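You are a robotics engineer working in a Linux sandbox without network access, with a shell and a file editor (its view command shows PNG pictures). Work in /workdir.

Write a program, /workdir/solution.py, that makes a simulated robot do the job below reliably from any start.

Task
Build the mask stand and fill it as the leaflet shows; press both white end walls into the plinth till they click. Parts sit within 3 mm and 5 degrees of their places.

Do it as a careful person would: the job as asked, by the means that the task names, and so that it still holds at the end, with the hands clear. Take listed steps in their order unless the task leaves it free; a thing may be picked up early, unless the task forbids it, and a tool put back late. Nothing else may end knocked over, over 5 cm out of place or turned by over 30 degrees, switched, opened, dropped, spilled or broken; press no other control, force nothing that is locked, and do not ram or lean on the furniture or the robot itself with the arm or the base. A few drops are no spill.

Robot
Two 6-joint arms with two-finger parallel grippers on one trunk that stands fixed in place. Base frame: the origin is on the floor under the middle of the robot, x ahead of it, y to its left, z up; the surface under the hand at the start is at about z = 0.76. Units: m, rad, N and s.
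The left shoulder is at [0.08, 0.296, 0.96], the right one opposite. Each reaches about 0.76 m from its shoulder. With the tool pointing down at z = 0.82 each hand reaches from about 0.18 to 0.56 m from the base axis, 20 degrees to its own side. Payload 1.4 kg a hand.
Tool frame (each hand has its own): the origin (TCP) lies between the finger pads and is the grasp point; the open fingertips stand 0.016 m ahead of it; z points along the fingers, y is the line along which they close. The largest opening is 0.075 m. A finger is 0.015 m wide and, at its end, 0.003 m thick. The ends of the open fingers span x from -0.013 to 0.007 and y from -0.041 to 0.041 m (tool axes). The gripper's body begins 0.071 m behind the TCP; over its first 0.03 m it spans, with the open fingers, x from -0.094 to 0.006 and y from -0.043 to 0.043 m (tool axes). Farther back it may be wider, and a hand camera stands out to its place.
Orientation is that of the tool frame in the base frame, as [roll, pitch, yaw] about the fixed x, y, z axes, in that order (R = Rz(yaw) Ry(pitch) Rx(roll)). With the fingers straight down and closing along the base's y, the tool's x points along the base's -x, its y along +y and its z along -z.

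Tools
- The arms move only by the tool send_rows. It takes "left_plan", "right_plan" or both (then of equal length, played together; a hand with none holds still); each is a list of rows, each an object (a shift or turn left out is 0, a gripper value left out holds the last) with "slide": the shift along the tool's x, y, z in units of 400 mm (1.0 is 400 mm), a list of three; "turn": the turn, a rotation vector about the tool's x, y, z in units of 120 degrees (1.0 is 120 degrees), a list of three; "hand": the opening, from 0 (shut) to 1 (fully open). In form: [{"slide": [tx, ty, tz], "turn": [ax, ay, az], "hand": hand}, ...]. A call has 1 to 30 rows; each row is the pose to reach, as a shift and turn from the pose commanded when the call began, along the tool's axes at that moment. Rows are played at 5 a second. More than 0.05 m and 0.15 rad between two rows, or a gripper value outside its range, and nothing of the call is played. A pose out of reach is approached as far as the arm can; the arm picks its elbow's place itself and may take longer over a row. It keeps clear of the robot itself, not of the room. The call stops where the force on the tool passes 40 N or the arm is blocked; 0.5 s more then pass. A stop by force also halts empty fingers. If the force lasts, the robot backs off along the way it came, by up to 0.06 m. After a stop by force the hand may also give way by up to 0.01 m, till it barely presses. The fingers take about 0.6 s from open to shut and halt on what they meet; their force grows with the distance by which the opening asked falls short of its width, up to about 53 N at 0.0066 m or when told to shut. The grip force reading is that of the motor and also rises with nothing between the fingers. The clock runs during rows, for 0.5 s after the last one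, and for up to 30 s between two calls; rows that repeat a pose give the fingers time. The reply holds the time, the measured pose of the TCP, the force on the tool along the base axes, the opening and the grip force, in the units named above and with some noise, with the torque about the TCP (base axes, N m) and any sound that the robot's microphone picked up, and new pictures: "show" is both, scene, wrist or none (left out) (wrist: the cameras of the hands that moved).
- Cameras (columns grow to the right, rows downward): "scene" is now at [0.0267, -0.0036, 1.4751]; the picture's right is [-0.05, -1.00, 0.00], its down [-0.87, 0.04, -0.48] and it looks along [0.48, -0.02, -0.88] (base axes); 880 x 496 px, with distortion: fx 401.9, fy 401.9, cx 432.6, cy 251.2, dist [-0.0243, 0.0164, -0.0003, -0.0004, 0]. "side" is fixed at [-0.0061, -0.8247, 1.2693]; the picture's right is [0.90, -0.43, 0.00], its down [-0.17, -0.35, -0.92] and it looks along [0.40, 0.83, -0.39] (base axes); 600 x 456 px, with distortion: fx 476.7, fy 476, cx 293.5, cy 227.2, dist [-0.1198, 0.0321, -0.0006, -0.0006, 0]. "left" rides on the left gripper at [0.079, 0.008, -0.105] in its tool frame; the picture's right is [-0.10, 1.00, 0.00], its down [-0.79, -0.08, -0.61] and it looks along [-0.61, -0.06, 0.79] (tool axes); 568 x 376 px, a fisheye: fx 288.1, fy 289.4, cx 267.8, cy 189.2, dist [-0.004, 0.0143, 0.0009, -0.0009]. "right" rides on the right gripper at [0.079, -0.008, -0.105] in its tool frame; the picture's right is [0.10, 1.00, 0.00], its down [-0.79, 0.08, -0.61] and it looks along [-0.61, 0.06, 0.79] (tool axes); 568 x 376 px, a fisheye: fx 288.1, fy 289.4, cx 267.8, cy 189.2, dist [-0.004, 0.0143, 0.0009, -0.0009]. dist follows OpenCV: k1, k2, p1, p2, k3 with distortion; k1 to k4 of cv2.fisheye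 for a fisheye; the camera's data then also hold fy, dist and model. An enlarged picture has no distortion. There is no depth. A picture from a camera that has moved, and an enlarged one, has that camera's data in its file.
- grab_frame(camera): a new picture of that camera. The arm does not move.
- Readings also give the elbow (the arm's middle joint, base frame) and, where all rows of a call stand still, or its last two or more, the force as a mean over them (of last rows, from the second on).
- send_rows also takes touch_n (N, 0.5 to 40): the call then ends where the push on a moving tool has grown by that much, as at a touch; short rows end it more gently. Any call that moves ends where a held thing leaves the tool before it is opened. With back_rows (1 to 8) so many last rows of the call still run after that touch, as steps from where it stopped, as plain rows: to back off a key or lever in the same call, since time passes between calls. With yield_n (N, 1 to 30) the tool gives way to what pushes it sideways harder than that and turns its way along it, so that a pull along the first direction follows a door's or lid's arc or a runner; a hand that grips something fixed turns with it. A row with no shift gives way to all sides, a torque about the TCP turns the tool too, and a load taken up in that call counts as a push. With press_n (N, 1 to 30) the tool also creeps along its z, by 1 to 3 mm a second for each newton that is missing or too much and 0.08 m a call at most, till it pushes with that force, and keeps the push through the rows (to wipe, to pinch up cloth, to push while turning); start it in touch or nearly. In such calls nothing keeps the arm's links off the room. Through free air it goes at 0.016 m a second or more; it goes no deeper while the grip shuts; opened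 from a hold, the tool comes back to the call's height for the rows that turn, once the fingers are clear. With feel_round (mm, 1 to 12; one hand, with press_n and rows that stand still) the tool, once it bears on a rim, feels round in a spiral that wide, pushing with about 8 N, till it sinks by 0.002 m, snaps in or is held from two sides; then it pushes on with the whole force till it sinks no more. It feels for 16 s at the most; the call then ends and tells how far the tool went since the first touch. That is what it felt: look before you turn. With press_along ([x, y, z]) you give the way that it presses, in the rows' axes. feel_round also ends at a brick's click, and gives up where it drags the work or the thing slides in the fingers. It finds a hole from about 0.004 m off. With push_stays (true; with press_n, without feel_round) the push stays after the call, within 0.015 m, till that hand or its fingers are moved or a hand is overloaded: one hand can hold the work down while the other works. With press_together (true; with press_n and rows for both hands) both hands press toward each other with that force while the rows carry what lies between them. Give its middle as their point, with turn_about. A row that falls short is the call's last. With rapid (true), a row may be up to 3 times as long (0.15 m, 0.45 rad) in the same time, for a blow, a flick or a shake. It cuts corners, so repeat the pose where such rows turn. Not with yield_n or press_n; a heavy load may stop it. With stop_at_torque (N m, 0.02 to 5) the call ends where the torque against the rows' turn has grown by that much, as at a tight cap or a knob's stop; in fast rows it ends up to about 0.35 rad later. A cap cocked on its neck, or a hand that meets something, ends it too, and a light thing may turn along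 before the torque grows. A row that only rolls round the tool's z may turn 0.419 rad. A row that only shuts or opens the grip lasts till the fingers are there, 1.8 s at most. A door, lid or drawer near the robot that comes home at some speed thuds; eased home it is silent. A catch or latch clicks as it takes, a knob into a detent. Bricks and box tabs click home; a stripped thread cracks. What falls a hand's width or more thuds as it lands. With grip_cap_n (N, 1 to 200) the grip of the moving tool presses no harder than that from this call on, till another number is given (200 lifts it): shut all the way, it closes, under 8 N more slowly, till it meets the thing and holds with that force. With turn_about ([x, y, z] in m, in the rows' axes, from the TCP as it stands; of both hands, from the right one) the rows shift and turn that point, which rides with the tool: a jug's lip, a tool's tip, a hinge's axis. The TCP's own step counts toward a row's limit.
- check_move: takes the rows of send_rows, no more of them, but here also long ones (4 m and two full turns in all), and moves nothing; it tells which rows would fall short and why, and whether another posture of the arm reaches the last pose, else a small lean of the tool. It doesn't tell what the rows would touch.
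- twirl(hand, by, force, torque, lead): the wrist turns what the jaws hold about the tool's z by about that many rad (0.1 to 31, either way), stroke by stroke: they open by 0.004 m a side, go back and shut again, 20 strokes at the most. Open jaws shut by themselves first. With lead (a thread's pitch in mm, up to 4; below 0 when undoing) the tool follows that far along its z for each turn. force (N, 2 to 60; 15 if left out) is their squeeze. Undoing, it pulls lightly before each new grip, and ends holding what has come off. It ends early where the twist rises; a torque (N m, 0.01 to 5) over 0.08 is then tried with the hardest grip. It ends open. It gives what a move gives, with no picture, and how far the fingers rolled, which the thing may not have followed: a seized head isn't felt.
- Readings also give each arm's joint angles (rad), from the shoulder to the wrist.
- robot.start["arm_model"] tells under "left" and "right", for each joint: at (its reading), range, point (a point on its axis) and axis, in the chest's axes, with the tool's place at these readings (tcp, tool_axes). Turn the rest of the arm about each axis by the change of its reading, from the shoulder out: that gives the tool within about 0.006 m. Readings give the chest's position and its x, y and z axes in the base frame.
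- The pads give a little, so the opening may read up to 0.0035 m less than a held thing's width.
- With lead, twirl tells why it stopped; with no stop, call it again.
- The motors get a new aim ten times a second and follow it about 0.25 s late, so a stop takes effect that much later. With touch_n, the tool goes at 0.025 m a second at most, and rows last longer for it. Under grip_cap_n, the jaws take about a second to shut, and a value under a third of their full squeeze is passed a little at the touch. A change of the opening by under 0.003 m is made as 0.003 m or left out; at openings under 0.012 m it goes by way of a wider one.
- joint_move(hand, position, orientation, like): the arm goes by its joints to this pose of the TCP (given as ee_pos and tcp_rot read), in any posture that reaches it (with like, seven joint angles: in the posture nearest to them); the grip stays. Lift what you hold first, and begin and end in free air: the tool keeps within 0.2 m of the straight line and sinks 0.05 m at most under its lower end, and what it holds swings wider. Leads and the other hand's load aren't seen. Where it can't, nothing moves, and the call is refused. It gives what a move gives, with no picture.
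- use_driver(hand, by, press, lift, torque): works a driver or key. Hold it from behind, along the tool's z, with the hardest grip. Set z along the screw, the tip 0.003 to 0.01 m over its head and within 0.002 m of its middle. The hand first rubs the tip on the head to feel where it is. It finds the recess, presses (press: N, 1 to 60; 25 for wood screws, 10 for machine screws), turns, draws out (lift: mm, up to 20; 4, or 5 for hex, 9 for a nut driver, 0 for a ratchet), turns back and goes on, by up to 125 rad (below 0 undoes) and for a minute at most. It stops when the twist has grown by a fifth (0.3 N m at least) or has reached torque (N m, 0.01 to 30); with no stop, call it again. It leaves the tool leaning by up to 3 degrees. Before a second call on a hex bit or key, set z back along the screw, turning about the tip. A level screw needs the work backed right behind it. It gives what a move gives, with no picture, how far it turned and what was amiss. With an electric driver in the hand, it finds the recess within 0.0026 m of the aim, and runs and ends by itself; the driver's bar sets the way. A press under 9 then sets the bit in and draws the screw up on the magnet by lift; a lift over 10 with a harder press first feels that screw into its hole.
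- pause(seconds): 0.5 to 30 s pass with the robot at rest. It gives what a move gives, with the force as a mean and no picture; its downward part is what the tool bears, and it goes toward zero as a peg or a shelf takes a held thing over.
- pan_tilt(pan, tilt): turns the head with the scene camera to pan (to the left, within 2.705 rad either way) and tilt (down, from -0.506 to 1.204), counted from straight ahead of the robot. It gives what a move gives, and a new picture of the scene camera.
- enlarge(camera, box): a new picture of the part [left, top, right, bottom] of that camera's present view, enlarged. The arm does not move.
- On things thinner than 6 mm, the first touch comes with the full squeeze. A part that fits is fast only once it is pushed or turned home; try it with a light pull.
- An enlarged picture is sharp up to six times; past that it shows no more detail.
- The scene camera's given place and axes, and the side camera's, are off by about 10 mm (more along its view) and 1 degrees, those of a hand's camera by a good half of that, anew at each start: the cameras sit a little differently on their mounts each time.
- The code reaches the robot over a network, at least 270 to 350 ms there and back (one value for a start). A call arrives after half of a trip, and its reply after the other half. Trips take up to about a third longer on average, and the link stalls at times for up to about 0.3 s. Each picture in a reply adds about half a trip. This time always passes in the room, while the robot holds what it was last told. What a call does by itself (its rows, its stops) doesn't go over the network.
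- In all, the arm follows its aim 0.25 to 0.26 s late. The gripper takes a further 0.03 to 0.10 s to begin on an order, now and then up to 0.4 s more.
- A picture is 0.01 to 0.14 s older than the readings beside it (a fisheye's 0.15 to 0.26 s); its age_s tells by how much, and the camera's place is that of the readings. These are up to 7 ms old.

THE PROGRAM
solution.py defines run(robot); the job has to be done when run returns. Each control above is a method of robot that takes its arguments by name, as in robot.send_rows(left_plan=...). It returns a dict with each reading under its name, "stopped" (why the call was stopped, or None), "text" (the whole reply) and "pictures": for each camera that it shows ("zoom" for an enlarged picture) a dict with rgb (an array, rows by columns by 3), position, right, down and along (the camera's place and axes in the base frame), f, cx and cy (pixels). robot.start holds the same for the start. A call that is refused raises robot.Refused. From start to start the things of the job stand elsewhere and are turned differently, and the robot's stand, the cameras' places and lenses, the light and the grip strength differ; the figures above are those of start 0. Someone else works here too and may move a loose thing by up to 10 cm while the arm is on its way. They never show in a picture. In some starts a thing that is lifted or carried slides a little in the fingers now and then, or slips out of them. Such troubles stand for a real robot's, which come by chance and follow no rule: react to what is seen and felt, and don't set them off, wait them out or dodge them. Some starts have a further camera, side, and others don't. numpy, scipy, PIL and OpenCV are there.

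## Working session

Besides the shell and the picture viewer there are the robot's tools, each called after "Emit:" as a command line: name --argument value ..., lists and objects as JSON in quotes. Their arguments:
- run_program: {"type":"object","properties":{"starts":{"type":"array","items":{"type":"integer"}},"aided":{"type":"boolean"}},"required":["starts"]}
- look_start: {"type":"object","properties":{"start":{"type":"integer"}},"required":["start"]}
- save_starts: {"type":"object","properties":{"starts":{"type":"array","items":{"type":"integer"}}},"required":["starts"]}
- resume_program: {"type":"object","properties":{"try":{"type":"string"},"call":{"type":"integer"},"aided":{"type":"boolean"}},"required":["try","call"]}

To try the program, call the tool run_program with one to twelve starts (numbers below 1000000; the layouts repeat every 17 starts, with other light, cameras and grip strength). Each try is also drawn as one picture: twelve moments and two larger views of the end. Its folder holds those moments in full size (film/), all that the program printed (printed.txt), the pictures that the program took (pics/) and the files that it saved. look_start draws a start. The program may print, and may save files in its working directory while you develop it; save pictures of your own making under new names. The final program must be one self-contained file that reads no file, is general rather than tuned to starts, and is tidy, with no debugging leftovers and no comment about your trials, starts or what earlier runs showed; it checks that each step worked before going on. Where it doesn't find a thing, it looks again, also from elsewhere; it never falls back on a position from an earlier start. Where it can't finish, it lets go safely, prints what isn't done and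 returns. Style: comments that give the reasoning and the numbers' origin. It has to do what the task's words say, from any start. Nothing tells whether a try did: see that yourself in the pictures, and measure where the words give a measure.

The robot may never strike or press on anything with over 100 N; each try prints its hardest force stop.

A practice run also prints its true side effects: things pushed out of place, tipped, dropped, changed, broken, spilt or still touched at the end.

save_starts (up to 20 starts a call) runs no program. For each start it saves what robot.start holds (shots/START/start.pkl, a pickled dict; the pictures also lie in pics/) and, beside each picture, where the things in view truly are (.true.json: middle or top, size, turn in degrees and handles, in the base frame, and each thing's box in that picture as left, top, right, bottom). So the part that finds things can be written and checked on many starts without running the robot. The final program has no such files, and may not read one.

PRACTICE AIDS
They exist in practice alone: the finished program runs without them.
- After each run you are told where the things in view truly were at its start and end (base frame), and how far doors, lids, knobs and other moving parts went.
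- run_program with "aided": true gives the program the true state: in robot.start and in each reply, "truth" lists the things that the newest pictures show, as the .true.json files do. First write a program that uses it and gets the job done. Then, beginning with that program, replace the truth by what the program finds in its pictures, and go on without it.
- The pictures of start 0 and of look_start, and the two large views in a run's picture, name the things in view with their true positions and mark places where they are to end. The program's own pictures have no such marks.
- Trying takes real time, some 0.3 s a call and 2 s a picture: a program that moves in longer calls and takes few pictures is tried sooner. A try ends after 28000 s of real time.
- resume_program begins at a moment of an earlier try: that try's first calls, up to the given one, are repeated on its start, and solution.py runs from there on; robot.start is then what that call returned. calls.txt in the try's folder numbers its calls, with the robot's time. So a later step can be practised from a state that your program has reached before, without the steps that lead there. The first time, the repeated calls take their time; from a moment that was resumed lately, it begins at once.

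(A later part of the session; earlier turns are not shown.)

Emit:
run_program --starts '[170,172,173,175,177,178,181,182,183,184,186,202]' --aided true

```text
start 170: the program ran to its end; ended at 1470 s after 610 calls; force stops 0; side effects: none; picture: runs/055_start170/film.png
truly, at the start (base frame, m): green panel middle [0.25, 0.218, 0.794], turned -90.0 degrees; orange panel middle [0.305, 0.217, 0.8], turned -90.0 degrees; blue panel middle [0.36, 0.217, 0.806], turned -90.0 degrees; yellow mask bundle middle [0.453, 0.19, 0.813], turned -103.0 degrees; blue mask bundle middle [0.566, 0.182, 0.776], turned -90.0 degrees; header rail middle [0.511, -0.326, 0.793], turned -16.0 degrees; grooved end wall middle [0.305, -0.21, 0.836], turned -90.0 degrees; grooved end wall middle [0.321, -0.294, 0.836], turned -87.0 degrees; mask stand plinth middle [0.325, -0.03, 0.782], turned -90.0 degrees; grey parts board middle [0.365, -0.02, 0.773], turned -90.0 degrees; wet wipe pack middle [0.284, 0.488, 0.785], turned -40.0 degrees; travel wipe sachet middle [0.303, 0.538, 0.815], turned -78.0 degrees; wet wipe pack middle [0.452, 0.509, 0.836], turned -7.0 degrees; wet wipe pack middle [0.364, 0.559, 0.785], turned -37.0 degrees
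truly, at the end (base frame, m): green panel middle [0.277, -0.031, 0.816], turned -90.0 degrees; orange panel middle [0.324, -0.031, 0.822], turned -90.0 degrees; blue panel middle [0.371, -0.031, 0.828], turned -90.0 degrees; yellow mask bundle middle [0.301, -0.03, 0.835], turned 90.0 degrees; blue mask bundle middle [0.348, -0.031, 0.839], turned -90.0 degrees; header rail middle [0.324, -0.031, 0.911], turned 90.0 degrees; grooved end wall middle [0.324, 0.068, 0.844], turned -90.0 degrees; grooved end wall middle [0.323, -0.128, 0.844], turned -90.0 degrees; wet wipe pack middle [0.452, 0.509, 0.836], turned -7.0 degrees; travel wipe sachet middle [0.303, 0.538, 0.815], turned -78.0 degrees; wet wipe pack middle [0.284, 0.488, 0.785], turned -40.0 degrees; wet wipe pack middle [0.364, 0.559, 0.785], turned -37.0 degrees; wet wipe pack middle [0.542, 0.565, 0.876], turned -88.0 degrees; wet wipe pack middle [0.447, 0.648, 0.834], turned -165.0 degrees; kitchen scale tare button middle [0.504, -0.555, 0.779], slid to -0.0 (shut 0.0, open 0.002); wet wipe pack middle [0.414, 0.656, 0.785], turned -33.0 degrees
truly, parts that move: kitchen scale tare button slides from 0 (shut) to 2 (open) mm: -0 at the start, -0 to -0 on the way, -0 at the end
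# end t=1469 real=1907 calls=610

start 172: the program ran to its end; ended at 1479 s after 597 calls; force stops 0; side effects: none; picture: runs/055_start172/film.png
truly, at the start (base frame, m): green panel middle [0.35, 0.267, 0.794], turned -90.0 degrees; orange panel middle [0.405, 0.267, 0.8], turned -90.0 degrees; blue panel middle [0.46, 0.267, 0.806], turned -90.0 degrees; yellow mask bundle middle [0.617, 0.044, 0.813], turned 60.0 degrees; blue mask bundle middle [0.603, 0.323, 0.817], turned -112.0 degrees; header rail middle [0.509, -0.284, 0.793], turned -179.0 degrees; grooved end wall middle [0.405, -0.16, 0.836], turned -90.0 degrees; grooved end wall middle [0.405, -0.245, 0.836], turned -90.0 degrees; wet wipe pack middle [0.384, 0.538, 0.785], turned -40.0 degrees; travel wipe sachet middle [0.403, 0.588, 0.815], turned -78.0 degrees; mask stand plinth middle [0.425, 0.02, 0.782], turned -90.0 degrees; wet wipe pack middle [0.552, 0.559, 0.836], turned -7.0 degrees; kitchen scale tare button middle [0.604, -0.505, 0.779], slid to -0.0 (shut 0.0, open 0.002); grey parts board middle [0.465, 0.03, 0.773], turned -90.0 degrees; wet wipe pack middle [0.464, 0.609, 0.785], turned -37.0 degrees; packing card middle [0.55, -0.66, 0.76], turned -86.0 degrees
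truly, at the end (base frame, m): green panel middle [0.377, 0.02, 0.816], turned -90.0 degrees; orange panel middle [0.424, 0.02, 0.822], turned -90.0 degrees; blue panel middle [0.471, 0.02, 0.828], turned -90.0 degrees; yellow mask bundle middle [0.4, 0.02, 0.835], turned 90.0 degrees; blue mask bundle middle [0.448, 0.019, 0.839], turned 90.0 degrees; header rail middle [0.424, 0.02, 0.911], turned -90.0 degrees; grooved end wall middle [0.424, -0.078, 0.844], turned -90.0 degrees; grooved end wall middle [0.424, 0.118, 0.844], turned -90.0 degrees; travel wipe sachet middle [0.403, 0.588, 0.815], turned -78.0 degrees; wet wipe pack middle [0.384, 0.538, 0.785], turned -40.0 degrees; wet wipe pack middle [0.552, 0.559, 0.836], turned -7.0 degrees; wet wipe pack middle [0.464, 0.609, 0.785], turned -37.0 degrees; kitchen scale tare button middle [0.604, -0.505, 0.779], slid to -0.0 (shut 0.0, open 0.002); travel wipe sachet middle [0.333, 0.716, 0.766], turned -126.0 degrees; wet wipe pack middle [0.547, 0.698, 0.834], turned -165.0 degrees; wet wipe pack middle [0.642, 0.615, 0.876], turned -87.0 degrees
truly, parts that move: kitchen scale tare button slides from 0 (shut) to 2 (open) mm: -0 at the start, -0 to -0 on the way, -0 at the end
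# end t=1479 real=1858 calls=597

start 173: the program ran to its end; ended at 1459 s after 587 calls; force stops 0; side effects: none; picture: runs/055_start173/film.png
truly, at the start (base frame, m): green panel middle [0.3, 0.267, 0.794], turned -90.0 degrees; orange panel middle [0.355, 0.267, 0.8], turned -90.0 degrees; blue panel middle [0.41, 0.267, 0.806], turned -90.0 degrees; yellow mask bundle middle [0.495, 0.056, 0.813], turned 75.0 degrees; blue mask bundle middle [0.558, 0.324, 0.817], turned -98.0 degrees; header rail middle [0.606, -0.063, 0.766], turned 85.0 degrees; grooved end wall middle [0.355, -0.16, 0.836], turned -90.0 degrees; grooved end wall middle [0.355, -0.245, 0.836], turned -90.0 degrees; wet wipe pack middle [0.334, 0.538, 0.785], turned -40.0 degrees; travel wipe sachet middle [0.353, 0.588, 0.815], turned -78.0 degrees; wet wipe pack middle [0.502, 0.559, 0.836], turned -7.0 degrees; wet wipe pack middle [0.414, 0.609, 0.785], turned -37.0 degrees; kitchen scale tare button middle [0.554, -0.505, 0.779], slid to -0.0 (shut 0.0, open 0.002); wet wipe pack middle [0.608, 0.512, 0.785], turned -4.0 degrees; wet wipe pack middle [0.592, 0.615, 0.876], turned -87.0 degrees; mask stand plinth middle [0.375, 0.02, 0.782], turned -90.0 degrees
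truly, at the end (base frame, m): green panel middle [0.328, 0.02, 0.816], turned -90.0 degrees; orange panel middle [0.374, 0.02, 0.822], turned -90.0 degrees; blue panel middle [0.422, 0.02, 0.828], turned -90.0 degrees; yellow mask bundle middle [0.35, 0.02, 0.835], turned 90.0 degrees; blue mask bundle middle [0.399, 0.019, 0.839], turned 90.0 degrees; header rail middle [0.375, 0.02, 0.911], turned 90.0 degrees; grooved end wall middle [0.375, 0.118, 0.844], turned -90.0 degrees; grooved end wall middle [0.374, -0.078, 0.844], turned -90.0 degrees; travel wipe sachet middle [0.353, 0.588, 0.815], turned -78.0 degrees; wet wipe pack middle [0.334, 0.538, 0.785], turned -40.0 degrees; wet wipe pack middle [0.502, 0.559, 0.836], turned -7.0 degrees; wet wipe pack middle [0.414, 0.609, 0.785], turned -37.0 degrees; kitchen scale tare button middle [0.554, -0.505, 0.779], slid to -0.0 (shut 0.0, open 0.002); wet wipe pack middle [0.592, 0.615, 0.876], turned -87.0 degrees; wet wipe pack middle [0.497, 0.698, 0.834], turned -165.0 degrees; wet wipe pack middle [0.464, 0.706, 0.785], turned -33.0 degrees
truly, parts that move: kitchen scale tare button slides from 0 (shut) to 2 (open) mm: -0 at the start, -0 to -0 on the way, -0 at the end
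# end t=1459 real=1886 calls=587

start 175: the program ran to its end; ended at 1357 s after 563 calls; force stops 0; side effects: none; picture: runs/055_start175/film.png
truly, at the start (base frame, m): green panel middle [0.3, 0.217, 0.794], turned -90.0 degrees; orange panel middle [0.355, 0.217, 0.8], turned -90.0 degrees; blue panel middle [0.41, 0.217, 0.806], turned -90.0 degrees; yellow mask bundle middle [0.473, 0.215, 0.813], turned -90.0 degrees; blue mask bundle middle [0.62, 0.171, 0.782], turned -102.0 degrees; header rail middle [0.52, -0.23, 0.793], turned -90.0 degrees; grooved end wall middle [0.355, -0.21, 0.836], turned -90.0 degrees; grooved end wall middle [0.355, -0.295, 0.836], turned -90.0 degrees; mask stand plinth middle [0.375, -0.03, 0.782], turned -90.0 degrees; grey parts board middle [0.415, -0.02, 0.773], turned -90.0 degrees; wet wipe pack middle [0.334, 0.488, 0.785], turned -40.0 degrees; travel wipe sachet middle [0.353, 0.538, 0.815], turned -78.0 degrees; wet wipe pack middle [0.502, 0.509, 0.836], turned -7.0 degrees; wet wipe pack middle [0.414, 0.559, 0.785], turned -37.0 degrees; wet wipe pack middle [0.608, 0.462, 0.785], turned -4.0 degrees
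truly, at the end (base frame, m): green panel middle [0.328, -0.031, 0.816], turned -90.0 degrees; orange panel middle [0.375, -0.031, 0.822], turned -90.0 degrees; blue panel middle [0.422, -0.031, 0.828], turned -90.0 degrees; yellow mask bundle middle [0.35, -0.03, 0.835], turned -91.0 degrees; blue mask bundle middle [0.398, -0.03, 0.839], turned 90.0 degrees; header rail middle [0.375, -0.03, 0.911], turned -90.0 degrees; grooved end wall middle [0.374, -0.128, 0.844], turned -90.0 degrees; grooved end wall middle [0.375, 0.068, 0.844], turned -90.0 degrees; travel wipe sachet middle [0.353, 0.538, 0.815], turned -78.0 degrees; wet wipe pack middle [0.502, 0.509, 0.836], turned -7.0 degrees; wet wipe pack middle [0.334, 0.488, 0.785], turned -40.0 degrees; wet wipe pack middle [0.414, 0.559, 0.785], turned -37.0 degrees; wet wipe pack middle [0.592, 0.565, 0.876], turned -88.0 degrees; wet wipe pack middle [0.497, 0.648, 0.834], turned -165.0 degrees; wet wipe pack middle [0.464, 0.656, 0.785], turned -33.0 degrees; kitchen scale tare button middle [0.554, -0.555, 0.779], slid to -0.0 (shut 0.0, open 0.002)
truly, parts that move: kitchen scale tare button slides from 0 (shut) to 2 (open) mm: -0 at the start, -0 to -0 on the way, -0 at the end
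# end t=1357 real=1745 calls=563

start 177: the program ran to its end; ended at 1382 s after 571 calls; force stops 0; side effects: none; picture: runs/055_start177/film.png
truly, at the start (base frame, m): green panel middle [0.25, 0.218, 0.794], turned -90.0 degrees; orange panel middle [0.305, 0.218, 0.8], turned -90.0 degrees; blue panel middle [0.36, 0.217, 0.806], turned -90.0 degrees; yellow mask bundle middle [0.468, -0.076, 0.813], turned -137.0 degrees; blue mask bundle middle [0.503, 0.2, 0.817], turned 50.0 degrees; header rail middle [0.36, -0.337, 0.793], turned 177.0 degrees; grooved end wall middle [0.305, -0.21, 0.836], turned -90.0 degrees; grooved end wall middle [0.333, -0.294, 0.836], turned -89.0 degrees; mask stand plinth middle [0.325, -0.03, 0.782], turned -90.0 degrees; grey parts board middle [0.365, -0.02, 0.773], turned -90.0 degrees; wet wipe pack middle [0.284, 0.488, 0.785], turned -40.0 degrees; travel wipe sachet middle [0.303, 0.538, 0.815], turned -78.0 degrees; wet wipe pack middle [0.452, 0.509, 0.836], turned -7.0 degrees; mask stand leaflet middle [0.697, -0.082, 0.893], turned -91.0 degrees; wet wipe pack middle [0.364, 0.559, 0.785], turned -37.0 degrees
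truly, at the end (base frame, m): green panel middle [0.278, -0.031, 0.816], turned -91.0 degrees; orange panel middle [0.325, -0.031, 0.822], turned -90.0 degrees; blue panel middle [0.371, -0.031, 0.828], turned -90.0 degrees; yellow mask bundle middle [0.302, -0.031, 0.835], turned -91.0 degrees; blue mask bundle middle [0.348, -0.03, 0.839], turned -90.0 degrees; header rail middle [0.325, -0.03, 0.911], turned -90.0 degrees; grooved end wall middle [0.325, 0.068, 0.844], turned -90.0 degrees; grooved end wall middle [0.324, -0.128, 0.844], turned -90.0 degrees; wet wipe pack middle [0.452, 0.509, 0.836], turned -7.0 degrees; travel wipe sachet middle [0.303, 0.538, 0.815], turned -78.0 degrees; wet wipe pack middle [0.284, 0.488, 0.785], turned -40.0 degrees; wet wipe pack middle [0.542, 0.565, 0.876], turned -88.0 degrees; wet wipe pack middle [0.364, 0.559, 0.785], turned -37.0 degrees; wet wipe pack middle [0.447, 0.648, 0.834], turned -165.0 degrees; kitchen scale tare button middle [0.504, -0.555, 0.779], slid to -0.0 (shut 0.0, open 0.002); wet wipe pack middle [0.558, 0.462, 0.785], turned -4.0 degrees
truly, parts that move: kitchen scale tare button slides from 0 (shut) to 2 (open) mm: -0 at the start, -0 to -0 on the way, -0 at the end
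# end t=1382 real=1767 calls=571

start 178: the program ran to its end; ended at 1725 s after 678 calls; force stops 0; side effects: none; picture: runs/055_start178/film.png
truly, at the start (base frame, m): green panel middle [0.35, 0.167, 0.794], turned -90.0 degrees; orange panel middle [0.405, 0.167, 0.8], turned -90.0 degrees; blue panel middle [0.46, 0.167, 0.806], turned -90.0 degrees; yellow mask bundle middle [0.54, 0.211, 0.813], turned -91.0 degrees; blue mask bundle middle [0.609, 0.068, 0.817], turned -106.0 degrees; header rail middle [0.653, -0.268, 0.766], turned 87.0 degrees; grooved end wall middle [0.405, -0.26, 0.836], turned -90.0 degrees; grooved end wall middle [0.405, -0.345, 0.836], turned -90.0 degrees; mask stand plinth middle [0.425, -0.08, 0.782], turned -90.0 degrees; grey parts board middle [0.465, -0.07, 0.773], turned -90.0 degrees; wet wipe pack middle [0.384, 0.438, 0.785], turned -40.0 degrees; travel wipe sachet middle [0.403, 0.488, 0.815], turned -78.0 degrees; wet wipe pack middle [0.552, 0.459, 0.836], turned -7.0 degrees
truly, at the end (base frame, m): green panel middle [0.377, -0.079, 0.816], turned -90.0 degrees; orange panel middle [0.424, -0.08, 0.822], turned -91.0 degrees; blue panel middle [0.472, -0.08, 0.828], turned -90.0 degrees; yellow mask bundle middle [0.4, -0.079, 0.835], turned 89.0 degrees; blue mask bundle middle [0.448, -0.08, 0.839], turned -91.0 degrees; header rail middle [0.424, -0.079, 0.911], turned 90.0 degrees; grooved end wall middle [0.424, -0.178, 0.844], turned -90.0 degrees; grooved end wall middle [0.425, 0.018, 0.844], turned -90.0 degrees; travel wipe sachet middle [0.403, 0.488, 0.815], turned -78.0 degrees; wet wipe pack middle [0.384, 0.438, 0.785], turned -40.0 degrees; wet wipe pack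 middle [0.464, 0.509, 0.785], turned -37.0 degrees; wet wipe pack middle [0.552, 0.459, 0.836], turned -7.0 degrees; wet wipe pack middle [0.547, 0.598, 0.834], turned -165.0 degrees; travel wipe sachet middle [0.333, 0.616, 0.766], turned -126.0 degrees; travel wipe sachet middle [0.353, 0.647, 0.778], turned -114.0 degrees; wet wipe pack middle [0.514, 0.606, 0.785], turned -33.0 degrees
truly, parts that move: kitchen scale tare button slides from 0 (shut) to 2 (open) mm: -0 at the start, -0 to -0 on the way, -0 at the end
# end t=1725 real=2082 calls=678

start 181: the program ran to its end; ended at 1710 s after 681 calls; force stops 0; side effects: none; picture: runs/055_start181/film.png
truly, at the start (base frame, m): green panel middle [0.4, 0.167, 0.794], turned -90.0 degrees; orange panel middle [0.455, 0.167, 0.8], turned -90.0 degrees; blue panel middle [0.51, 0.167, 0.806], turned -90.0 degrees; yellow mask bundle middle [0.576, 0.219, 0.813], turned 97.0 degrees; blue mask bundle middle [0.637, 0.165, 0.817], turned -90.0 degrees; header rail middle [0.697, -0.185, 0.773], turned 106.0 degrees; grooved end wall middle [0.455, -0.26, 0.836], turned -90.0 degrees; grooved end wall middle [0.455, -0.345, 0.836], turned -90.0 degrees; mask stand plinth middle [0.475, -0.08, 0.782], turned -90.0 degrees; grey parts board middle [0.515, -0.07, 0.773], turned -90.0 degrees; wet wipe pack middle [0.434, 0.438, 0.785], turned -40.0 degrees; travel wipe sachet middle [0.453, 0.488, 0.815], turned -78.0 degrees
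truly, at the end (base frame, m): green panel middle [0.428, -0.08, 0.816], turned -90.0 degrees; orange panel middle [0.475, -0.08, 0.822], turned -90.0 degrees; blue panel middle [0.522, -0.079, 0.828], turned -90.0 degrees; yellow mask bundle middle [0.451, -0.08, 0.835], turned 90.0 degrees; blue mask bundle middle [0.498, -0.079, 0.839], turned -90.0 degrees; header rail middle [0.475, -0.08, 0.911], turned 90.0 degrees; grooved end wall middle [0.475, -0.178, 0.844], turned -90.0 degrees; grooved end wall middle [0.474, 0.018, 0.844], turned -90.0 degrees; travel wipe sachet middle [0.453, 0.488, 0.815], turned -78.0 degrees; wet wipe pack middle [0.434, 0.438, 0.785], turned -40.0 degrees; travel wipe sachet middle [0.383, 0.616, 0.766], turned -126.0 degrees; wet wipe pack middle [0.514, 0.509, 0.785], turned -37.0 degrees; travel wipe sachet middle [0.403, 0.647, 0.778], turned -114.0 degrees; wet wipe pack middle [0.602, 0.459, 0.836], turned -7.0 degrees; wet wipe pack middle [0.597, 0.598, 0.834], turned -165.0 degrees; wet wipe pack middle [0.564, 0.606, 0.785], turned -33.0 degrees
truly, parts that move: kitchen scale tare button slides from 0 (shut) to 2 (open) mm: -0 at the start, -0 to -0 on the way, -0 at the end
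# end t=1710 real=2106 calls=681

start 182: the program ran to its end; ended at 3230 s after 1272 calls; force stops 0; side effects: none; picture: runs/055_start182/film.png
truly, at the start (base frame, m): green panel middle [0.3, 0.217, 0.794], turned -90.0 degrees; orange panel middle [0.355, 0.217, 0.8], turned -90.0 degrees; blue panel middle [0.41, 0.217, 0.806], turned -90.0 degrees; yellow mask bundle middle [0.612, 0.021, 0.784], turned -91.0 degrees; blue mask bundle middle [0.499, 0.218, 0.817], turned -111.0 degrees; header rail middle [0.607, -0.221, 0.766], turned 85.0 degrees; grooved end wall middle [0.355, -0.21, 0.836], turned -90.0 degrees; grooved end wall middle [0.355, -0.295, 0.836], turned -90.0 degrees; mask stand plinth middle [0.375, -0.03, 0.782], turned -90.0 degrees; grey parts board middle [0.415, -0.02, 0.773], turned -90.0 degrees; wet wipe pack middle [0.334, 0.488, 0.785], turned -40.0 degrees; travel wipe sachet middle [0.353, 0.538, 0.815], turned -78.0 degrees; wet wipe pack middle [0.502, 0.509, 0.836], turned -7.0 degrees; wet wipe pack middle [0.414, 0.559, 0.785], turned -37.0 degrees; wet wipe pack middle [0.608, 0.462, 0.785], turned -4.0 degrees; wet wipe pack middle [0.592, 0.565, 0.876], turned -88.0 degrees
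truly, at the end (base frame, m): green panel middle [0.324, -0.031, 0.816], turned -90.0 degrees; orange panel middle [0.371, -0.03, 0.822], turned -90.0 degrees; blue panel middle [0.418, -0.031, 0.828], turned -90.0 degrees; yellow mask bundle middle [0.348, -0.031, 0.835], turned -90.0 degrees; blue mask bundle middle [0.393, -0.029, 0.839], turned 90.0 degrees; header rail middle [0.371, -0.03, 0.911], turned 90.0 degrees; grooved end wall middle [0.372, -0.128, 0.844], turned -90.0 degrees; grooved end wall middle [0.37, 0.068, 0.844], turned -90.0 degrees; travel wipe sachet middle [0.353, 0.538, 0.815], turned -78.0 degrees; wet wipe pack middle [0.334, 0.488, 0.785], turned -40.0 degrees; wet wipe pack middle [0.502, 0.509, 0.836], turned -7.0 degrees; wet wipe pack middle [0.414, 0.559, 0.785], turned -37.0 degrees; wet wipe pack middle [0.497, 0.648, 0.834], turned -165.0 degrees; wet wipe pack middle [0.592, 0.565, 0.876], turned -88.0 degrees; travel wipe sachet middle [0.283, 0.666, 0.766], turned -126.0 degrees; wet wipe pack middle [0.464, 0.656, 0.785], turned -33.0 degrees
truly, parts that move: kitchen scale tare button slides from 0 (shut) to 2 (open) mm: -0 at the start, -0 to -0 on the way, -0 at the end
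# end t=3230 real=3374 calls=1272

start 183: the program ran to its end; ended at 1389 s after 561 calls; force stops 0; side effects: none; picture: runs/055_start183/film.png
truly, at the start (base frame, m): green panel middle [0.25, 0.267, 0.794], turned -90.0 degrees; orange panel middle [0.305, 0.267, 0.8], turned -90.0 degrees; blue panel middle [0.36, 0.267, 0.806], turned -90.0 degrees; yellow mask bundle middle [0.447, 0.244, 0.813], turned 69.0 degrees; blue mask bundle middle [0.57, 0.271, 0.79], turned 87.0 degrees; header rail middle [0.413, -0.248, 0.793], turned 92.0 degrees; grooved end wall middle [0.305, -0.16, 0.836], turned -90.0 degrees; grooved end wall middle [0.305, -0.245, 0.836], turned -90.0 degrees; mask stand plinth middle [0.325, 0.02, 0.782], turned -90.0 degrees; grey parts board middle [0.365, 0.03, 0.773], turned -90.0 degrees; wet wipe pack middle [0.284, 0.538, 0.785], turned -40.0 degrees; wet wipe pack middle [0.452, 0.559, 0.836], turned -7.0 degrees; travel wipe sachet middle [0.303, 0.588, 0.815], turned -78.0 degrees; wet wipe pack middle [0.558, 0.512, 0.785], turned -4.0 degrees; wet wipe pack middle [0.364, 0.609, 0.785], turned -37.0 degrees; mask stand leaflet middle [0.694, 0.043, 0.893], turned -91.0 degrees
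truly, at the end (base frame, m): green panel middle [0.278, 0.02, 0.816], turned -91.0 degrees; orange panel middle [0.325, 0.02, 0.822], turned -90.0 degrees; blue panel middle [0.372, 0.02, 0.828], turned -90.0 degrees; yellow mask bundle middle [0.302, 0.02, 0.835], turned -91.0 degrees; blue mask bundle middle [0.347, 0.019, 0.839], turned 89.0 degrees; header rail middle [0.325, 0.02, 0.911], turned 90.0 degrees; grooved end wall middle [0.324, -0.078, 0.844], turned -90.0 degrees; grooved end wall middle [0.326, 0.118, 0.844], turned -90.0 degrees; wet wipe pack middle [0.452, 0.559, 0.836], turned -7.0 degrees; travel wipe sachet middle [0.303, 0.588, 0.815], turned -78.0 degrees; wet wipe pack middle [0.284, 0.538, 0.785], turned -40.0 degrees; wet wipe pack middle [0.542, 0.615, 0.876], turned -88.0 degrees; wet wipe pack middle [0.364, 0.609, 0.785], turned -37.0 degrees; kitchen scale tare button middle [0.504, -0.505, 0.779], slid to -0.0 (shut 0.0, open 0.002); wet wipe pack middle [0.558, 0.512, 0.785], turned -4.0 degrees; wet wipe pack middle [0.447, 0.698, 0.834], turned -165.0 degrees
truly, parts that move: kitchen scale tare button slides from 0 (shut) to 2 (open) mm: -0 at the start, -0 to -0 on the way, -0 at the end
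# end t=1389 real=1774 calls=561

start 184: the program ran to its end; ended at 1563 s after 634 calls; force stops 0; side effects: none; picture: runs/055_start184/film.png
truly, at the start (base frame, m): green panel middle [0.25, 0.218, 0.794], turned -90.0 degrees; orange panel middle [0.305, 0.217, 0.8], turned -90.0 degrees; blue panel middle [0.36, 0.217, 0.806], turned -90.0 degrees; yellow mask bundle middle [0.5, 0.268, 0.813], turned 83.0 degrees; blue mask bundle middle [0.489, 0.08, 0.817], turned 75.0 degrees; header rail middle [0.409, -0.333, 0.793], turned -85.0 degrees; grooved end wall middle [0.305, -0.21, 0.836], turned -90.0 degrees; grooved end wall middle [0.333, -0.294, 0.836], turned -89.0 degrees; mask stand plinth middle [0.325, -0.03, 0.782], turned -90.0 degrees; grey parts board middle [0.365, -0.02, 0.773], turned -90.0 degrees; wet wipe pack middle [0.284, 0.488, 0.785], turned -40.0 degrees; wet wipe pack middle [0.452, 0.509, 0.836], turned -7.0 degrees; travel wipe sachet middle [0.303, 0.538, 0.815], turned -78.0 degrees; wet wipe pack middle [0.558, 0.462, 0.785], turned -4.0 degrees; wet wipe pack middle [0.364, 0.559, 0.785], turned -37.0 degrees
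truly, at the end (base frame, m): green panel middle [0.276, -0.03, 0.816], turned -90.0 degrees; orange panel middle [0.322, -0.03, 0.822], turned -90.0 degrees; blue panel middle [0.37, -0.03, 0.828], turned -90.0 degrees; yellow mask bundle middle [0.298, -0.03, 0.835], turned -90.0 degrees; blue mask bundle middle [0.346, -0.031, 0.839], turned 90.0 degrees; header rail middle [0.323, -0.03, 0.911], turned -90.0 degrees; grooved end wall middle [0.322, -0.128, 0.844], turned -90.0 degrees; grooved end wall middle [0.323, 0.068, 0.844], turned -90.0 degrees; wet wipe pack middle [0.452, 0.509, 0.836], turned -7.0 degrees; travel wipe sachet middle [0.303, 0.538, 0.815], turned -78.0 degrees; wet wipe pack middle [0.542, 0.565, 0.876], turned -87.0 degrees; wet wipe pack middle [0.284, 0.488, 0.785], turned -40.0 degrees; wet wipe pack middle [0.364, 0.559, 0.785], turned -37.0 degrees; wet wipe pack middle [0.447, 0.648, 0.834], turned -165.0 degrees; kitchen scale tare button middle [0.504, -0.555, 0.779], slid to -0.0 (shut 0.0, open 0.002); wet wipe pack middle [0.414, 0.656, 0.785], turned -33.0 degrees
truly, parts that move: kitchen scale tare button slides from 0 (shut) to 2 (open) mm: -0 at the start, -0 to -0 on the way, -0 at the end
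# end t=1562 real=1972 calls=634

start 186: the program ran to its end; ended at 1808 s after 683 calls; force stops 0; side effects: none; picture: runs/055_start186/film.png
truly, at the start (base frame, m): green panel middle [0.25, 0.317, 0.794], turned -90.0 degrees; orange panel middle [0.305, 0.317, 0.8], turned -90.0 degrees; blue panel middle [0.36, 0.318, 0.806], turned -90.0 degrees; yellow mask bundle middle [0.423, 0.315, 0.813], turned -90.0 degrees; blue mask bundle middle [0.589, 0.372, 0.782], turned -114.0 degrees; header rail middle [0.562, -0.151, 0.766], turned 82.0 degrees; grooved end wall middle [0.305, -0.11, 0.836], turned -90.0 degrees; grooved end wall middle [0.305, -0.195, 0.836], turned -90.0 degrees; kitchen scale tare button middle [0.504, -0.455, 0.779], slid to -0.0 (shut 0.0, open 0.002); kitchen scale middle [0.59, -0.4, 0.769], turned -90.0 degrees; wet wipe pack middle [0.284, 0.588, 0.785], turned -40.0 degrees; mask stand plinth middle [0.325, 0.07, 0.782], turned -90.0 degrees; packing card middle [0.45, -0.61, 0.76], turned -86.0 degrees; grey parts board middle [0.365, 0.08, 0.773], turned -90.0 degrees; travel wipe sachet middle [0.303, 0.638, 0.815], turned -78.0 degrees; wet wipe pack middle [0.452, 0.609, 0.836], turned -7.0 degrees
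truly, at the end (base frame, m): green panel middle [0.289, 0.066, 0.816], turned -82.0 degrees; orange panel middle [0.336, 0.072, 0.822], turned -82.0 degrees; blue panel middle [0.382, 0.079, 0.828], turned -82.0 degrees; yellow mask bundle middle [0.312, 0.069, 0.835], turned 98.0 degrees; blue mask bundle middle [0.359, 0.076, 0.839], turned 98.0 degrees; header rail middle [0.335, 0.073, 0.911], turned -82.0 degrees; grooved end wall middle [0.35, -0.024, 0.844], turned -82.0 degrees; grooved end wall middle [0.322, 0.17, 0.844], turned -82.0 degrees; wet wipe pack middle [0.452, 0.609, 0.836], turned -7.0 degrees; travel wipe sachet middle [0.303, 0.638, 0.815], turned -78.0 degrees; wet wipe pack middle [0.284, 0.588, 0.785], turned -40.0 degrees; kitchen scale tare button middle [0.504, -0.455, 0.779], slid to -0.0 (shut 0.0, open 0.002); packing card middle [0.45, -0.61, 0.76], turned -86.0 degrees; wet wipe pack middle [0.542, 0.665, 0.876], turned -87.0 degrees; wet wipe pack middle [0.364, 0.659, 0.785], turned -37.0 degrees; wet wipe pack middle [0.558, 0.562, 0.785], turned -4.0 degrees
truly, parts that move: kitchen scale tare button slides from 0 (shut) to 2 (open) mm: -0 at the start, -0 to -0 on the way, -0 at the end
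# end t=1808 real=2330 calls=683

start 202: the program ran to its end; ended at 3956 s after 1462 calls; force stops 0; side effects: none; picture: runs/055_start202/film.png
truly, at the start (base frame, m): green panel middle [0.4, 0.317, 0.794], turned -90.0 degrees; orange panel middle [0.455, 0.317, 0.8], turned -90.0 degrees; blue panel middle [0.51, 0.317, 0.806], turned -90.0 degrees; yellow mask bundle middle [0.708, 0.13, 0.789], turned -90.0 degrees; blue mask bundle middle [0.654, 0.405, 0.817], turned -85.0 degrees; header rail middle [0.535, -0.258, 0.793], turned -14.0 degrees; grooved end wall middle [0.455, -0.11, 0.836], turned -90.0 degrees; grooved end wall middle [0.455, -0.195, 0.836], turned -90.0 degrees; mask stand plinth middle [0.475, 0.07, 0.782], turned -90.0 degrees; grey parts board middle [0.515, 0.08, 0.773], turned -90.0 degrees; wet wipe pack middle [0.434, 0.588, 0.785], turned -40.0 degrees; travel wipe sachet middle [0.453, 0.638, 0.815], turned -78.0 degrees; kitchen scale tare button middle [0.654, -0.455, 0.779], slid to -0.0 (shut 0.0, open 0.002); packing card middle [0.6, -0.61, 0.76], turned -86.0 degrees; wet wipe pack middle [0.602, 0.609, 0.836], turned -7.0 degrees
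truly, at the end (base frame, m): green panel middle [0.403, 0.067, 0.816], turned -86.0 degrees; orange panel middle [0.45, 0.07, 0.822], turned -86.0 degrees; blue panel middle [0.497, 0.073, 0.828], turned -86.0 degrees; yellow mask bundle middle [0.69, 0.102, 0.776], turned -87.0 degrees; blue mask bundle middle [0.473, 0.07, 0.839], turned 94.0 degrees; header rail middle [0.531, -0.254, 0.793], turned -12.0 degrees; grooved end wall middle [0.456, -0.027, 0.844], turned -86.0 degrees; grooved end wall middle [0.443, 0.168, 0.844], turned -86.0 degrees; wet wipe pack middle [0.434, 0.588, 0.785], turned -40.0 degrees; travel wipe sachet middle [0.453, 0.638, 0.815], turned -78.0 degrees; wet wipe pack middle [0.514, 0.659, 0.785], turned -37.0 degrees; wet wipe pack middle [0.602, 0.609, 0.836], turned -7.0 degrees; kitchen scale tare button middle [0.654, -0.455, 0.779], slid to -0.0 (shut 0.0, open 0.002); packing card middle [0.6, -0.61, 0.76], turned -86.0 degrees; travel wipe sachet middle [0.383, 0.766, 0.766], turned -126.0 degrees; travel wipe sachet middle [0.403, 0.797, 0.778], turned -114.0 degrees
truly, parts that move: kitchen scale tare button slides from 0 (shut) to 2 (open) mm: -0 at the start, -0 to -0 on the way, -0 at the end
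Not finished: the yellow bundle does not stand up.
Not done: the yellow bundle is not in its place.
Not done: the header rail is not in its place.
# end t=3956 real=4013 calls=1462
```

```bash
cd /workdir; cat dev/ev.sh; W=1500 dev/ev.sh runs/055_start*
```

```text
#!/bin/bash
# events of a run, on one line
for r in "$@"; do echo "--- $r"; grep -v "^[0-9]\|\] look\|^cand\|checkpoint\|^touch\|^push" /workdir/runs/$r/log.txt | python3 -c "
import sys,re
o=[]
for l in sys.stdin:
    l=' '.join(l.split())
    v=[float(x) for x in re.findall(r'-?\d[\d.]*',l)]
    if l.startswith(('dip','in ')): l='%s%.0f'%(l[0],min(v[2],v[5]) if l[0]=='d' else max(v[2],v[5]))
    if l.startswith('stage'): l='s%.0f/%.0f'%((v[4]+v[7])/2,v[1])
    if l=='drop 0': continue
    if l.startswith('seat'): l='S(%.2f: %.1f %.1f %.1f|%.1f)'%(*v[1:5],max(map(abs,v[5:])))
    l=l.replace('heard: ','').replace('; the commanded pose is now the measured one','').replace('== t=','\n ').replace(\"'\",'')
    if 'trouble' in l and 'was stopped' in l: continue
    o.append(l)
print(' '.join(o))" | cut -c1-${W:-400}; done
--- runs/055_start170

--- runs/055_start172

--- runs/055_start173

--- runs/055_start175

--- runs/055_start177

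--- runs/055_start178

--- runs/055_start181

--- runs/055_start182

--- runs/055_start183

--- runs/055_start184

--- runs/055_start186

--- runs/055_start202
grep: /workdir/runs/runs/055_start170/log.txt: No such file or directory
grep: /workdir/runs/runs/055_start172/log.txt: No such file or directory
grep: /workdir/runs/runs/055_start173/log.txt: No such file or directory
grep: /workdir/runs/runs/055_start175/log.txt: No such file or directory
grep: /workdir/runs/runs/055_start177/log.txt: No such file or directory
grep: /workdir/runs/runs/055_start178/log.txt: No such file or directory
grep: /workdir/runs/runs/055_start181/log.txt: No such file or directory
grep: /workdir/runs/runs/055_start182/log.txt: No such file or directory
grep: /workdir/runs/runs/055_start183/log.txt: No such file or directory
grep: /workdir/runs/runs/055_start184/log.txt: No such file or directory
grep: /workdir/runs/runs/055_start186/log.txt: No such file or directory
grep: /workdir/runs/runs/055_start202/log.txt: No such file or directory
```

```bash
cd /workdir; cat src/87_fingertips.py
```

```text
# --------------------------------------------- working with the fingertips

# The shut fingers in the tool's frame: they stand 2 mm further out than open
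# ones, and are 5 mm thick together at their end and a third more for each
# millimetre behind it.
SHUT_FINGERS = np.vstack([FINGER_SIDE + 2 * MM * Z + np.outer(
    side * (2.5 * MM + (16 * MM - FINGER_SIDE[:, 2]) / 6), Y) for side in (-1, 1)])
FINGER_RIDGES = np.array(list(product((0, 0.37), (-1 / 6, 1 / 6), [1])))  # towards the end
TIP = np.array([1.5, 0, 18]) * MM
HARDEST_PRESS = 37  # N as the arm reads it; the robot stops at 40


def touching(turns, spot, normal, among=True):
    """Poses of the hand, so turned, that have their fingertips over a spot and
    just touch the plane through it. Only some points of the fingers may count."""
    heights = (SHUT_FINGERS - TIP) @ turns[:, :3, :3].transpose(0, 2, 1) @ normal
    hands = turns.copy()
    hands[:, :3, 3] = (spot - turns[:, :3, :3] @ TIP
                       - np.outer(np.where(among, heights, 0).min(1), normal))
    return hands


def choose_finger(bench, wall):
    """The free arm that can best press on a wall, and its hand's pose. Off the
    middle it takes up to twice the force, so the notch is the best place."""
    ways = []
    for y, z, along, yaws in ((0, 120, 8, (0, 180)), (-28, 130, 15, range(0, 360, 45)),
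                              (28, 130, 15, range(0, 360, 45))):
        leans = np.array(list(product(along * np.arange(-2, 3), range(-45, 46, 15), yaws)))
        hands = wall.T @ touching(np.array([spin(X, a) @ spin(Y, b) @ spin(Z, c) @ DOWN
                                            for a, b, c in leans * DEG]),
                                  np.array([0, y, z]) * MM, Z)
        for arm in (arm for arm in bench.arms if not arm.load):
            obstacles = bench.obstacles(arm, [wall], parked=True)
            # The farther out an arm has to reach, the softer it is.
            costs = (abs(y) / 10 + (leans[:, 0] / 1.5 / along) ** 2 + (leans[:, 1] / 25) ** 2
                     + np.linalg.norm(wall.T[:2, 3] - arm.chain.shoulder[:2]) / 0.05 + sum(
                         awkwardness(arm, at(z=z) @ hands, 0, obstacles) for z in (0.002, 0.03)))
            ways += [(cost, arm, hand) for cost, hand in zip(costs, hands) if cost < np.inf]
    if not ways:
        raise Trouble(f"no hand can press on the {wall.name}")
    return min(ways, key=lambda way: way[0])[1:]


def press_down(bench, arm, most):
    """Press straight down, 4 N harder each time, till a click is heard or the
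    hand reads the most that is allowed. Returns the force that was reached."""
    rest, (turns, give) = arm.q + arm.sag, arm.bend(-Z, apply(arm.hand, TIP))
    heard = len(bench.robot.sounds)
    # What the aim leads by, in newtons; up to a third of that is lost on the way.
    lead, felt, longest = 0, 0, min(1.5 * most, 0.19 / np.linalg.norm(give))
    while felt < most - 1.5 and lead < longest and "snap" not in bench.robot.sounds[heard:]:
        more = 4 if lead else 12
        if (lead + more) * turns[1] > 0.19:
            # A shoulder that trails by more counts as blocked, and is stopped
            # half a second later. If a click is owing, the rest comes at once.
            if bench.robot.latched == 2:
                break
            more = np.inf
        more = min(more, most - felt, longest - lead + 0.1)
        try:
            arm.play(rest + np.outer(lead + more * np.array([0.5, 1, 1, 1, 1]), turns))
        except Trouble:
            arm.regain()
            lead, felt = 0, felt + 0.8 * more
            break
        lead, felt = lead + more, np.linalg.norm(arm.reply[arm.side + "_contact_force"])
        print("push", arm.side, round(lead), round(felt))
    arm.play(rest + np.outer(np.linspace(lead, 0, 5)[1:], turns))
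    return felt


def press_on(bench, wall, most):
    """Press on a wall with shut fingers. Returns the force that was reached."""
    if wall.T is None:
        raise Trouble("the plinth is not to be seen")
    arm, hand = choose_finger(bench, wall)
    spot = inverse(wall.T) @ hand
    bench.park(bench.other(arm))
    bench.travel(arm, at(z=0.025) @ hand, 0)
    bench.look(arm, [bench.plinth, wall], bench.with_plinth(wall))
    # The fingers settle 6 mm over the wall's top, and creep down from there.
    hover = at(z=wall.shape.high[2] + 0.006 - apply(spot, TIP)[2]) @ wall.T @ spot
    for allowed in (0.7, 1.0, 1.3):
        arm.glide(hover, 0.005)
        if np.linalg.norm(gap(hover, arm.hand)[:2]) < allowed * MM:
            break
    arm.creep(arm.joints(line(arm.hand, at(z=-0.003) @ wall.T @ spot, 0.002, 0.01)))
    print("touch", arm.side, apply(spot, TIP) / MM, spot[:3, 2], gap(wall.T @ spot, arm.hand)[:3] / MM)
    resting = arm.hand
    force = press_down(bench, arm, most)
    arm.creep(arm.joints(line(resting, at(z=0.025) @ resting, 0.005, 0.01)))
    print("again", wall.name, arm.side[0], force)
    return force


def click_walls(bench, anyway=False):
    """See to it that both walls have clicked and stay so.

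    A nudge at a wall's top can spring its catch. That is heard but can't be
    seen, so after a pop both walls are in doubt. A wall is cleared by a click;
    or, as a click may go unheard, by staying silent under a much harder press
    than it took at first.
    """
    robot, doubtful = bench.robot, bench.walls
    if robot.latched == 2 and not anyway:
        return
    # While one hand is full, the other may be too far off to succeed.
    for attempt in range(2 if any(arm.load for arm in bench.arms) else 6):
        for wall in doubtful:
            robot.sounds.clear()
            ample, force = min(wall.click_force + 8, HARDEST_PRESS - 4), 0
            try:
                force = press_on(bench, wall, HARDEST_PRESS if attempt else ample + 3)
            except Trouble as trouble:
                print("trouble", trouble)
                with suppress(Trouble):
                    survey(bench)
            if "snap" in robot.sounds and wall.click_force == np.inf:
                wall.click_force = force or HARDEST_PRESS
            if "pop" in robot.sounds:
                doubtful = bench.walls
            firm = attempt and force > ample and wall.click_force < np.inf
            if robot.sounds[-1] == "snap" if robot.sounds else firm:
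                doubtful = [other for other in doubtful if other is not wall]
            if robot.latched == 2 and (attempt or not anyway):
                return
        if robot.latched == 2 or not doubtful:
            robot.latched = 2
            return
    raise Trouble("the walls don't both click")


def lying(bench, part):
    """The board's far edge, the pose of a lying bundle as seen from there,
    and the two lower corners of its foot, the nearer one first. Top and foot
    are alike, so the side towards the board is taken for the foot."""
    edge, middle = bench.board.T @ at(BOARD.high[0]), at(*part.shape.middle)
    T = max((inverse(edge) @ part.T @ middle @ flip @ inverse(middle)
             for flip in [at()] + [spin(axis, np.pi) for axis in (X, Y, Z)]),
            key=lambda T: T[0, 2] - T[2, 0] + T[0, 0] + T[2, 2])
    part.T = edge @ T
    corners = apply(T, part.shape.high * [[1, -1, 0], [1, 1, 0]])
    return edge, T, corners[np.argsort(corners[:, 0])]


# A stroke of the fingers: the spot on a bundle's side where they bear and that
# side's normal, the poses that the bundle goes through, and the force in each.
Stroke = namedtuple("Stroke", "spot normal poses forces")
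CLAMP = 4  # N, several times its weight, keeps a bundle between edge and fingers


def shove(bench, part):
    """The stroke that lays a bundle square to the board's far edge and just
    beyond it. Where the leaflet leaves no room, it goes sideways instead."""
    edge, T, corners = lying(bench, part)
    long, yaw = part.shape.high[1], heading(T[:3, 1]) - 90 * DEG
    # A bar that is pushed near one end turns about the far third of its length.
    pivot = np.array([0.3, 0.7]) @ corners
    ahead = max(0.008 - pivot[0], 0)
    goal = at(ahead) @ turned_about(pivot, Z, -yaw) @ T
    lever = long ** 2 / 3 * yaw / max(goal[0, 3] - T[0, 3], MM)
    spot, normal = np.clip(lever, 0.02 - long, long - 0.02) * Y, -Z
    leaflet = bench.leaflet
    if leaflet.T is not None and Boxes.riding(edge @ goal, part.shape.bounds).clearance(
            Boxes.riding(leaflet.T, LEAFLET.bounds))[0] < 0.003:
        sheet, own = (apply(inverse(edge), thing.corners)[:, 1] for thing in (leaflet, part))
        side = np.copysign(1, own.mean() - sheet.mean())  # the leaflet's nearer end
        far = min((side * sheet).max() + 0.012 - (side * own).min(), 0.09)
        goal = T @ at(y=side * far)
        spot, normal = part.shape.middle - side * long * Y, -side * Y
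    poses = edge @ np.array([T] + line(T, goal, 0.003, 0.03))
    return Stroke(spot, normal, poses, np.zeros((len(poses), 3)))


def tip_up(bench, part):
    """The stroke that draws a bundle's foot square against the board's edge
    and tips it over that, to 75 degrees at first."""
    edge, T, corners = lying(bench, part)
    rise, yaw = np.arcsin(T[2, 2]), heading(T[:3, 1]) - 90 * DEG
    slide = max(corners[0, 0] - BOARD_THICK * MM * np.tan(rise), 0)
    poses = [T] + line(T, at(-slide) @ T, 0.003, 1)
    poses += [turned_about(corners[0] - slide * X, Z, -angle) @ poses[-1]
              for angle in np.linspace(0, yaw, int(abs(yaw) / 0.02) + 2)[1:]]
    tipping = [spin(Y, -angle) @ poses[-1] for angle in np.linspace(0, 75 * DEG - rise, 30)]
    sizes = CLAMP * np.r_[np.zeros(len(poses)), np.linspace(0, 1, 5), np.ones(30)]
    poses = np.array(poses + tipping[:1] * 5 + tipping)
    # The fingers bear 15 mm below the upper face; less where the bundle leans
    # on the leaflet and leaves them little room. To save reach, they bear up to
    # a quarter of its length off the middle, towards the nearer shoulder.
    aside = min(apply(inverse(part.T), [arm.chain.shoulder for arm in bench.arms])[:, 1], key=abs)
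    spot = np.array([-MM - 0.01 * np.sin(rise), np.clip(aside / 5, *part.shape.bounds[:, 1] / 2),
                     part.shape.high[2]])
    towards = -unit((poses @ at(*spot))[:, :3, 3] * [1, 0, 1]) @ edge[:3, :3].T
    return Stroke(spot, Z, edge @ poses, sizes[:, None] * towards)


def next_stroke(bench, part):
    _, T, corners = lying(bench, part)
    print("lying", corners.ravel() / MM, T[:3, 2])
    on_board = corners[0, 0] < 0 and corners[0, 2] > -BOARD_THICK * MM / 2
    return shove if on_board or abs(T[0, 1]) > np.sin(16 * DEG) else tip_up


def stroking(part, stroke, T, turns):
    """The poses of the hand, so turned, while the bundle is in a pose."""
    turns = inverse(T) @ turns
    beside = ((SHUT_FINGERS - TIP) @ turns[:, 0, :3].T).T + stroke.spot[0] > part.shape.low[0]
    return T @ touching(turns, stroke.spot, stroke.normal, beside)


def hand_turns(bench, part):
    """For each arm, ways to turn its hand that lean away from its shoulder."""
    return {arm: np.array([
        spin(Z, heading(part.T[:3, 3] - arm.chain.shoulder) + swing * DEG)
        @ spin(Y, -tilt * DEG) @ spin(Z, yaw * DEG) @ DOWN for swing, tilt, yaw in product(
            range(-45, 46, 15), range(0, 61, 3), range(-90, 91, 15))]) for arm in bench.arms}


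def choose_stroker(bench, part, stroke, choices):
    """The arm for a stroke, and how its hand is turned throughout. It has to
    lean forward to reach, but fingers that overhang the bundle's upper edge at
    a slope near 40 degrees slide over it. They may brush the leaflet, which is
    light enough to give way."""
    found, first = [], stroke.poses[0]
    body = np.vstack([HAND_BODY, HAND_CAMERA])
    for arm, turns in choices.items():
        obstacles = bench.obstacles(arm, [part], parked=True)
        firm = bench.obstacles(arm, [part, bench.leaflet], parked=True)
        ridges = FINGER_RIDGES @ (inverse(first) @ turns)[:, :3, :3].transpose(0, 2, 1)
        slope = np.arctan2(ridges @ stroke.normal, ridges @ X).max(1).clip(0)
        costs = (slope / (25 * DEG)) ** 4 + awkwardness(
            arm, stroking(part, stroke, first, turns) @ at(z=-0.04), 0, obstacles, -0.005)
        for T in stroke.poses[np.linspace(0, len(stroke.poses) - 1, 5).astype(int)]:
            can = np.isfinite(costs)
            if can.any():
                hands = stroking(part, stroke, T, turns[can])
                room = Boxes.riding(hands, body).clearance(Boxes.riding(T, part.shape.bounds))
                costs[can] += np.where(room > 0.006, (
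                    awkwardness(arm, hands, 0, firm, -MM)
                    + awkwardness(arm, hands, 0, obstacles, -0.025) / 3) / 3, np.inf)
        found.append((costs.min(), arm, turns[costs.argmin()], slope[costs.argmin()]))
    cost, arm, turn, slope = min(found, key=lambda way: way[0])
    print("stroker", arm.side, "%.1f" % cost, turn[:3, 2], turn[:3, 0], "slope %.0f" % (slope / DEG))
    if cost == np.inf:
        raise Trouble(f"no hand can get at the lying {part.name}")
    return arm, turn[None]


def size_up(bench, arm, part):
    """Fit a bundle that is being tipped, and may be ten degrees off. Its foot
    bears on the board's edge, so it can only turn about that and slide on it."""
    views = [bench.hand_view(arm), bench.head_view(part.corners, 30)]
    hand = Prior(arm.camera, arm.camera.T, 2, 0.5)
    for deg, tries in ((7, 300), (2, 60)):
        T = lying(bench, part)[1]
        x, _, z = apply(inverse(T), T[1, 3] * Y)
        part.T = part.T @ at(z=z)
        fit = Fit(views, bench.things, bench.things, [part, arm.camera],
                  [hand, Prior(part, part.T, (2, 2, 0.3), (0.3, deg, 1), about=at(x))], tries)
    print("sized", "%d %.2f" % fit.support(part))
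    return fit.shows(part, 0.65)


def set_upright(bench, arm, part, aim):
    """Go on tipping by sight, from the joints' present aim. The bundle will
    stand up to 13 mm over the edge. It falls back from 4 degrees outward, and
    also on the rebound from 1 degree inward; so it is left a degree short."""
    for _ in range(5):
        if not size_up(bench, arm, part):
            return
        edge, T, corners = lying(bench, part)
        short = np.arctan2(T[0, 2], T[2, 2]) - DEG
        tip = apply(inverse(edge) @ arm.hand, TIP)
        print("short", round(short / DEG, 1), corners.ravel() / MM, apply(inverse(T), tip) / MM)
        if not 1.5 * DEG < abs(short) < 45 * DEG:
            return
        short *= 0.85  # it goes easier towards the end
        turns = [spin(Y, -angle) for angle in np.linspace(0, short, int(abs(short) / 0.03) + 3)]
        q = arm.joints([shifted(arm.hand, edge[:3, :3] @ (apply(R, tip) - tip)) for R in turns])
        arm.creep(aim + q - q[0], aim)
        aim, part.T = aim + q[-1] - q[0], edge @ turns[-1] @ T


def make_stroke(bench, part):
    kind = next_stroke(bench, part)
    arm, turn = choose_stroker(bench, part, kind(bench, part), hand_turns(bench, part))

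    def short_of(far):
        """A pose 4 mm beside the stroke's start, or so far out from there."""
        stroke = kind(bench, part)
        start = shifted(stroking(part, stroke, part.T, turn)[0],
                        0.004 * part.T[:3, :3] @ stroke.normal)
        return way_out(arm, start, 0, bench.obstacles(arm), far)

    bench.park(bench.other(arm))
    bench.travel(arm, short_of(0.05), 0)
    bench.confirm(arm, part)
    if next_stroke(bench, part) is not kind:
        return
    # The tremor that settles the hand must not shake the leaflet, or a bundle
    # that leans on it sinks. So the hand settles 15 mm out and creeps from there.
    for allowed in (1.5, 2, 3):
        # The looks may show that the arm has less reach than its readings tell.
        hinge = unit(np.cross(part.T[:3, 3] - arm.chain.shoulder, Z))
        turn = choose_stroker(bench, part, kind(bench, part), {arm: np.array(
            [spin(hinge, lean * DEG) @ turn[0] for lean in range(0, 10, 2)])})[1]
        arm.glide(short_of(0.015), 0.005)
        bench.look(arm, [part], part.corners)
        print("start", gap(short_of(0.015), arm.hand)[:3] / MM, part.T[:3, 2])
        if apart(arm.hand, short_of(0.015))[0] < allowed * MM:
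            break
    arm.creep(arm.joints(line(arm.hand, short_of(0), 0.002, 0.01)))
    print("start", gap(short_of(0), arm.hand)[:3] / MM)
    stroke = kind(bench, part)
    hands = np.vstack([stroking(part, stroke, T, turn) for T in stroke.poses])
    q = arm.joints(hands) + arm.bend(stroke.forces, apply(arm.hand, TIP))[0]
    arm.creep(q)
    print("end", gap(hands[-1], arm.hand)[:3] / MM)
    part.T = stroke.poses[-1]
    # Fingers that have slipped off have sprung away by their lead.
    if kind is tip_up and apart(hands[-1], arm.hand)[0] < 0.018:
        set_upright(bench, arm, part, q[-1])
    clear = shifted(arm.hand, 0.01 * part.T[:3, :3] @ stroke.normal)
    arm.creep(arm.joints([arm.hand] * 2 + line(arm.hand, clear, 0.001, 1)))
    arm.creep(arm.joints(line(clear, way_out(arm, clear, 0, bench.obstacles(arm), 0.035), 0.005, 1)))
    part.T = None
    survey(bench)
    identify(bench, bench.leaflet, bench.head_view())


def stand_up(bench, part):
    """A bundle that lies flat is too big for the fingers. It is stood up
    against the 10 mm step at the board's far edge."""
    for _ in range(6):
        if part.T is not None and part.T[2, 2] < 0.7:
            make_stroke(bench, part)
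    if part.T is None or part.T[2, 2] < 0.7:
        raise Trouble(f"the {part.name} does not stand up")
```

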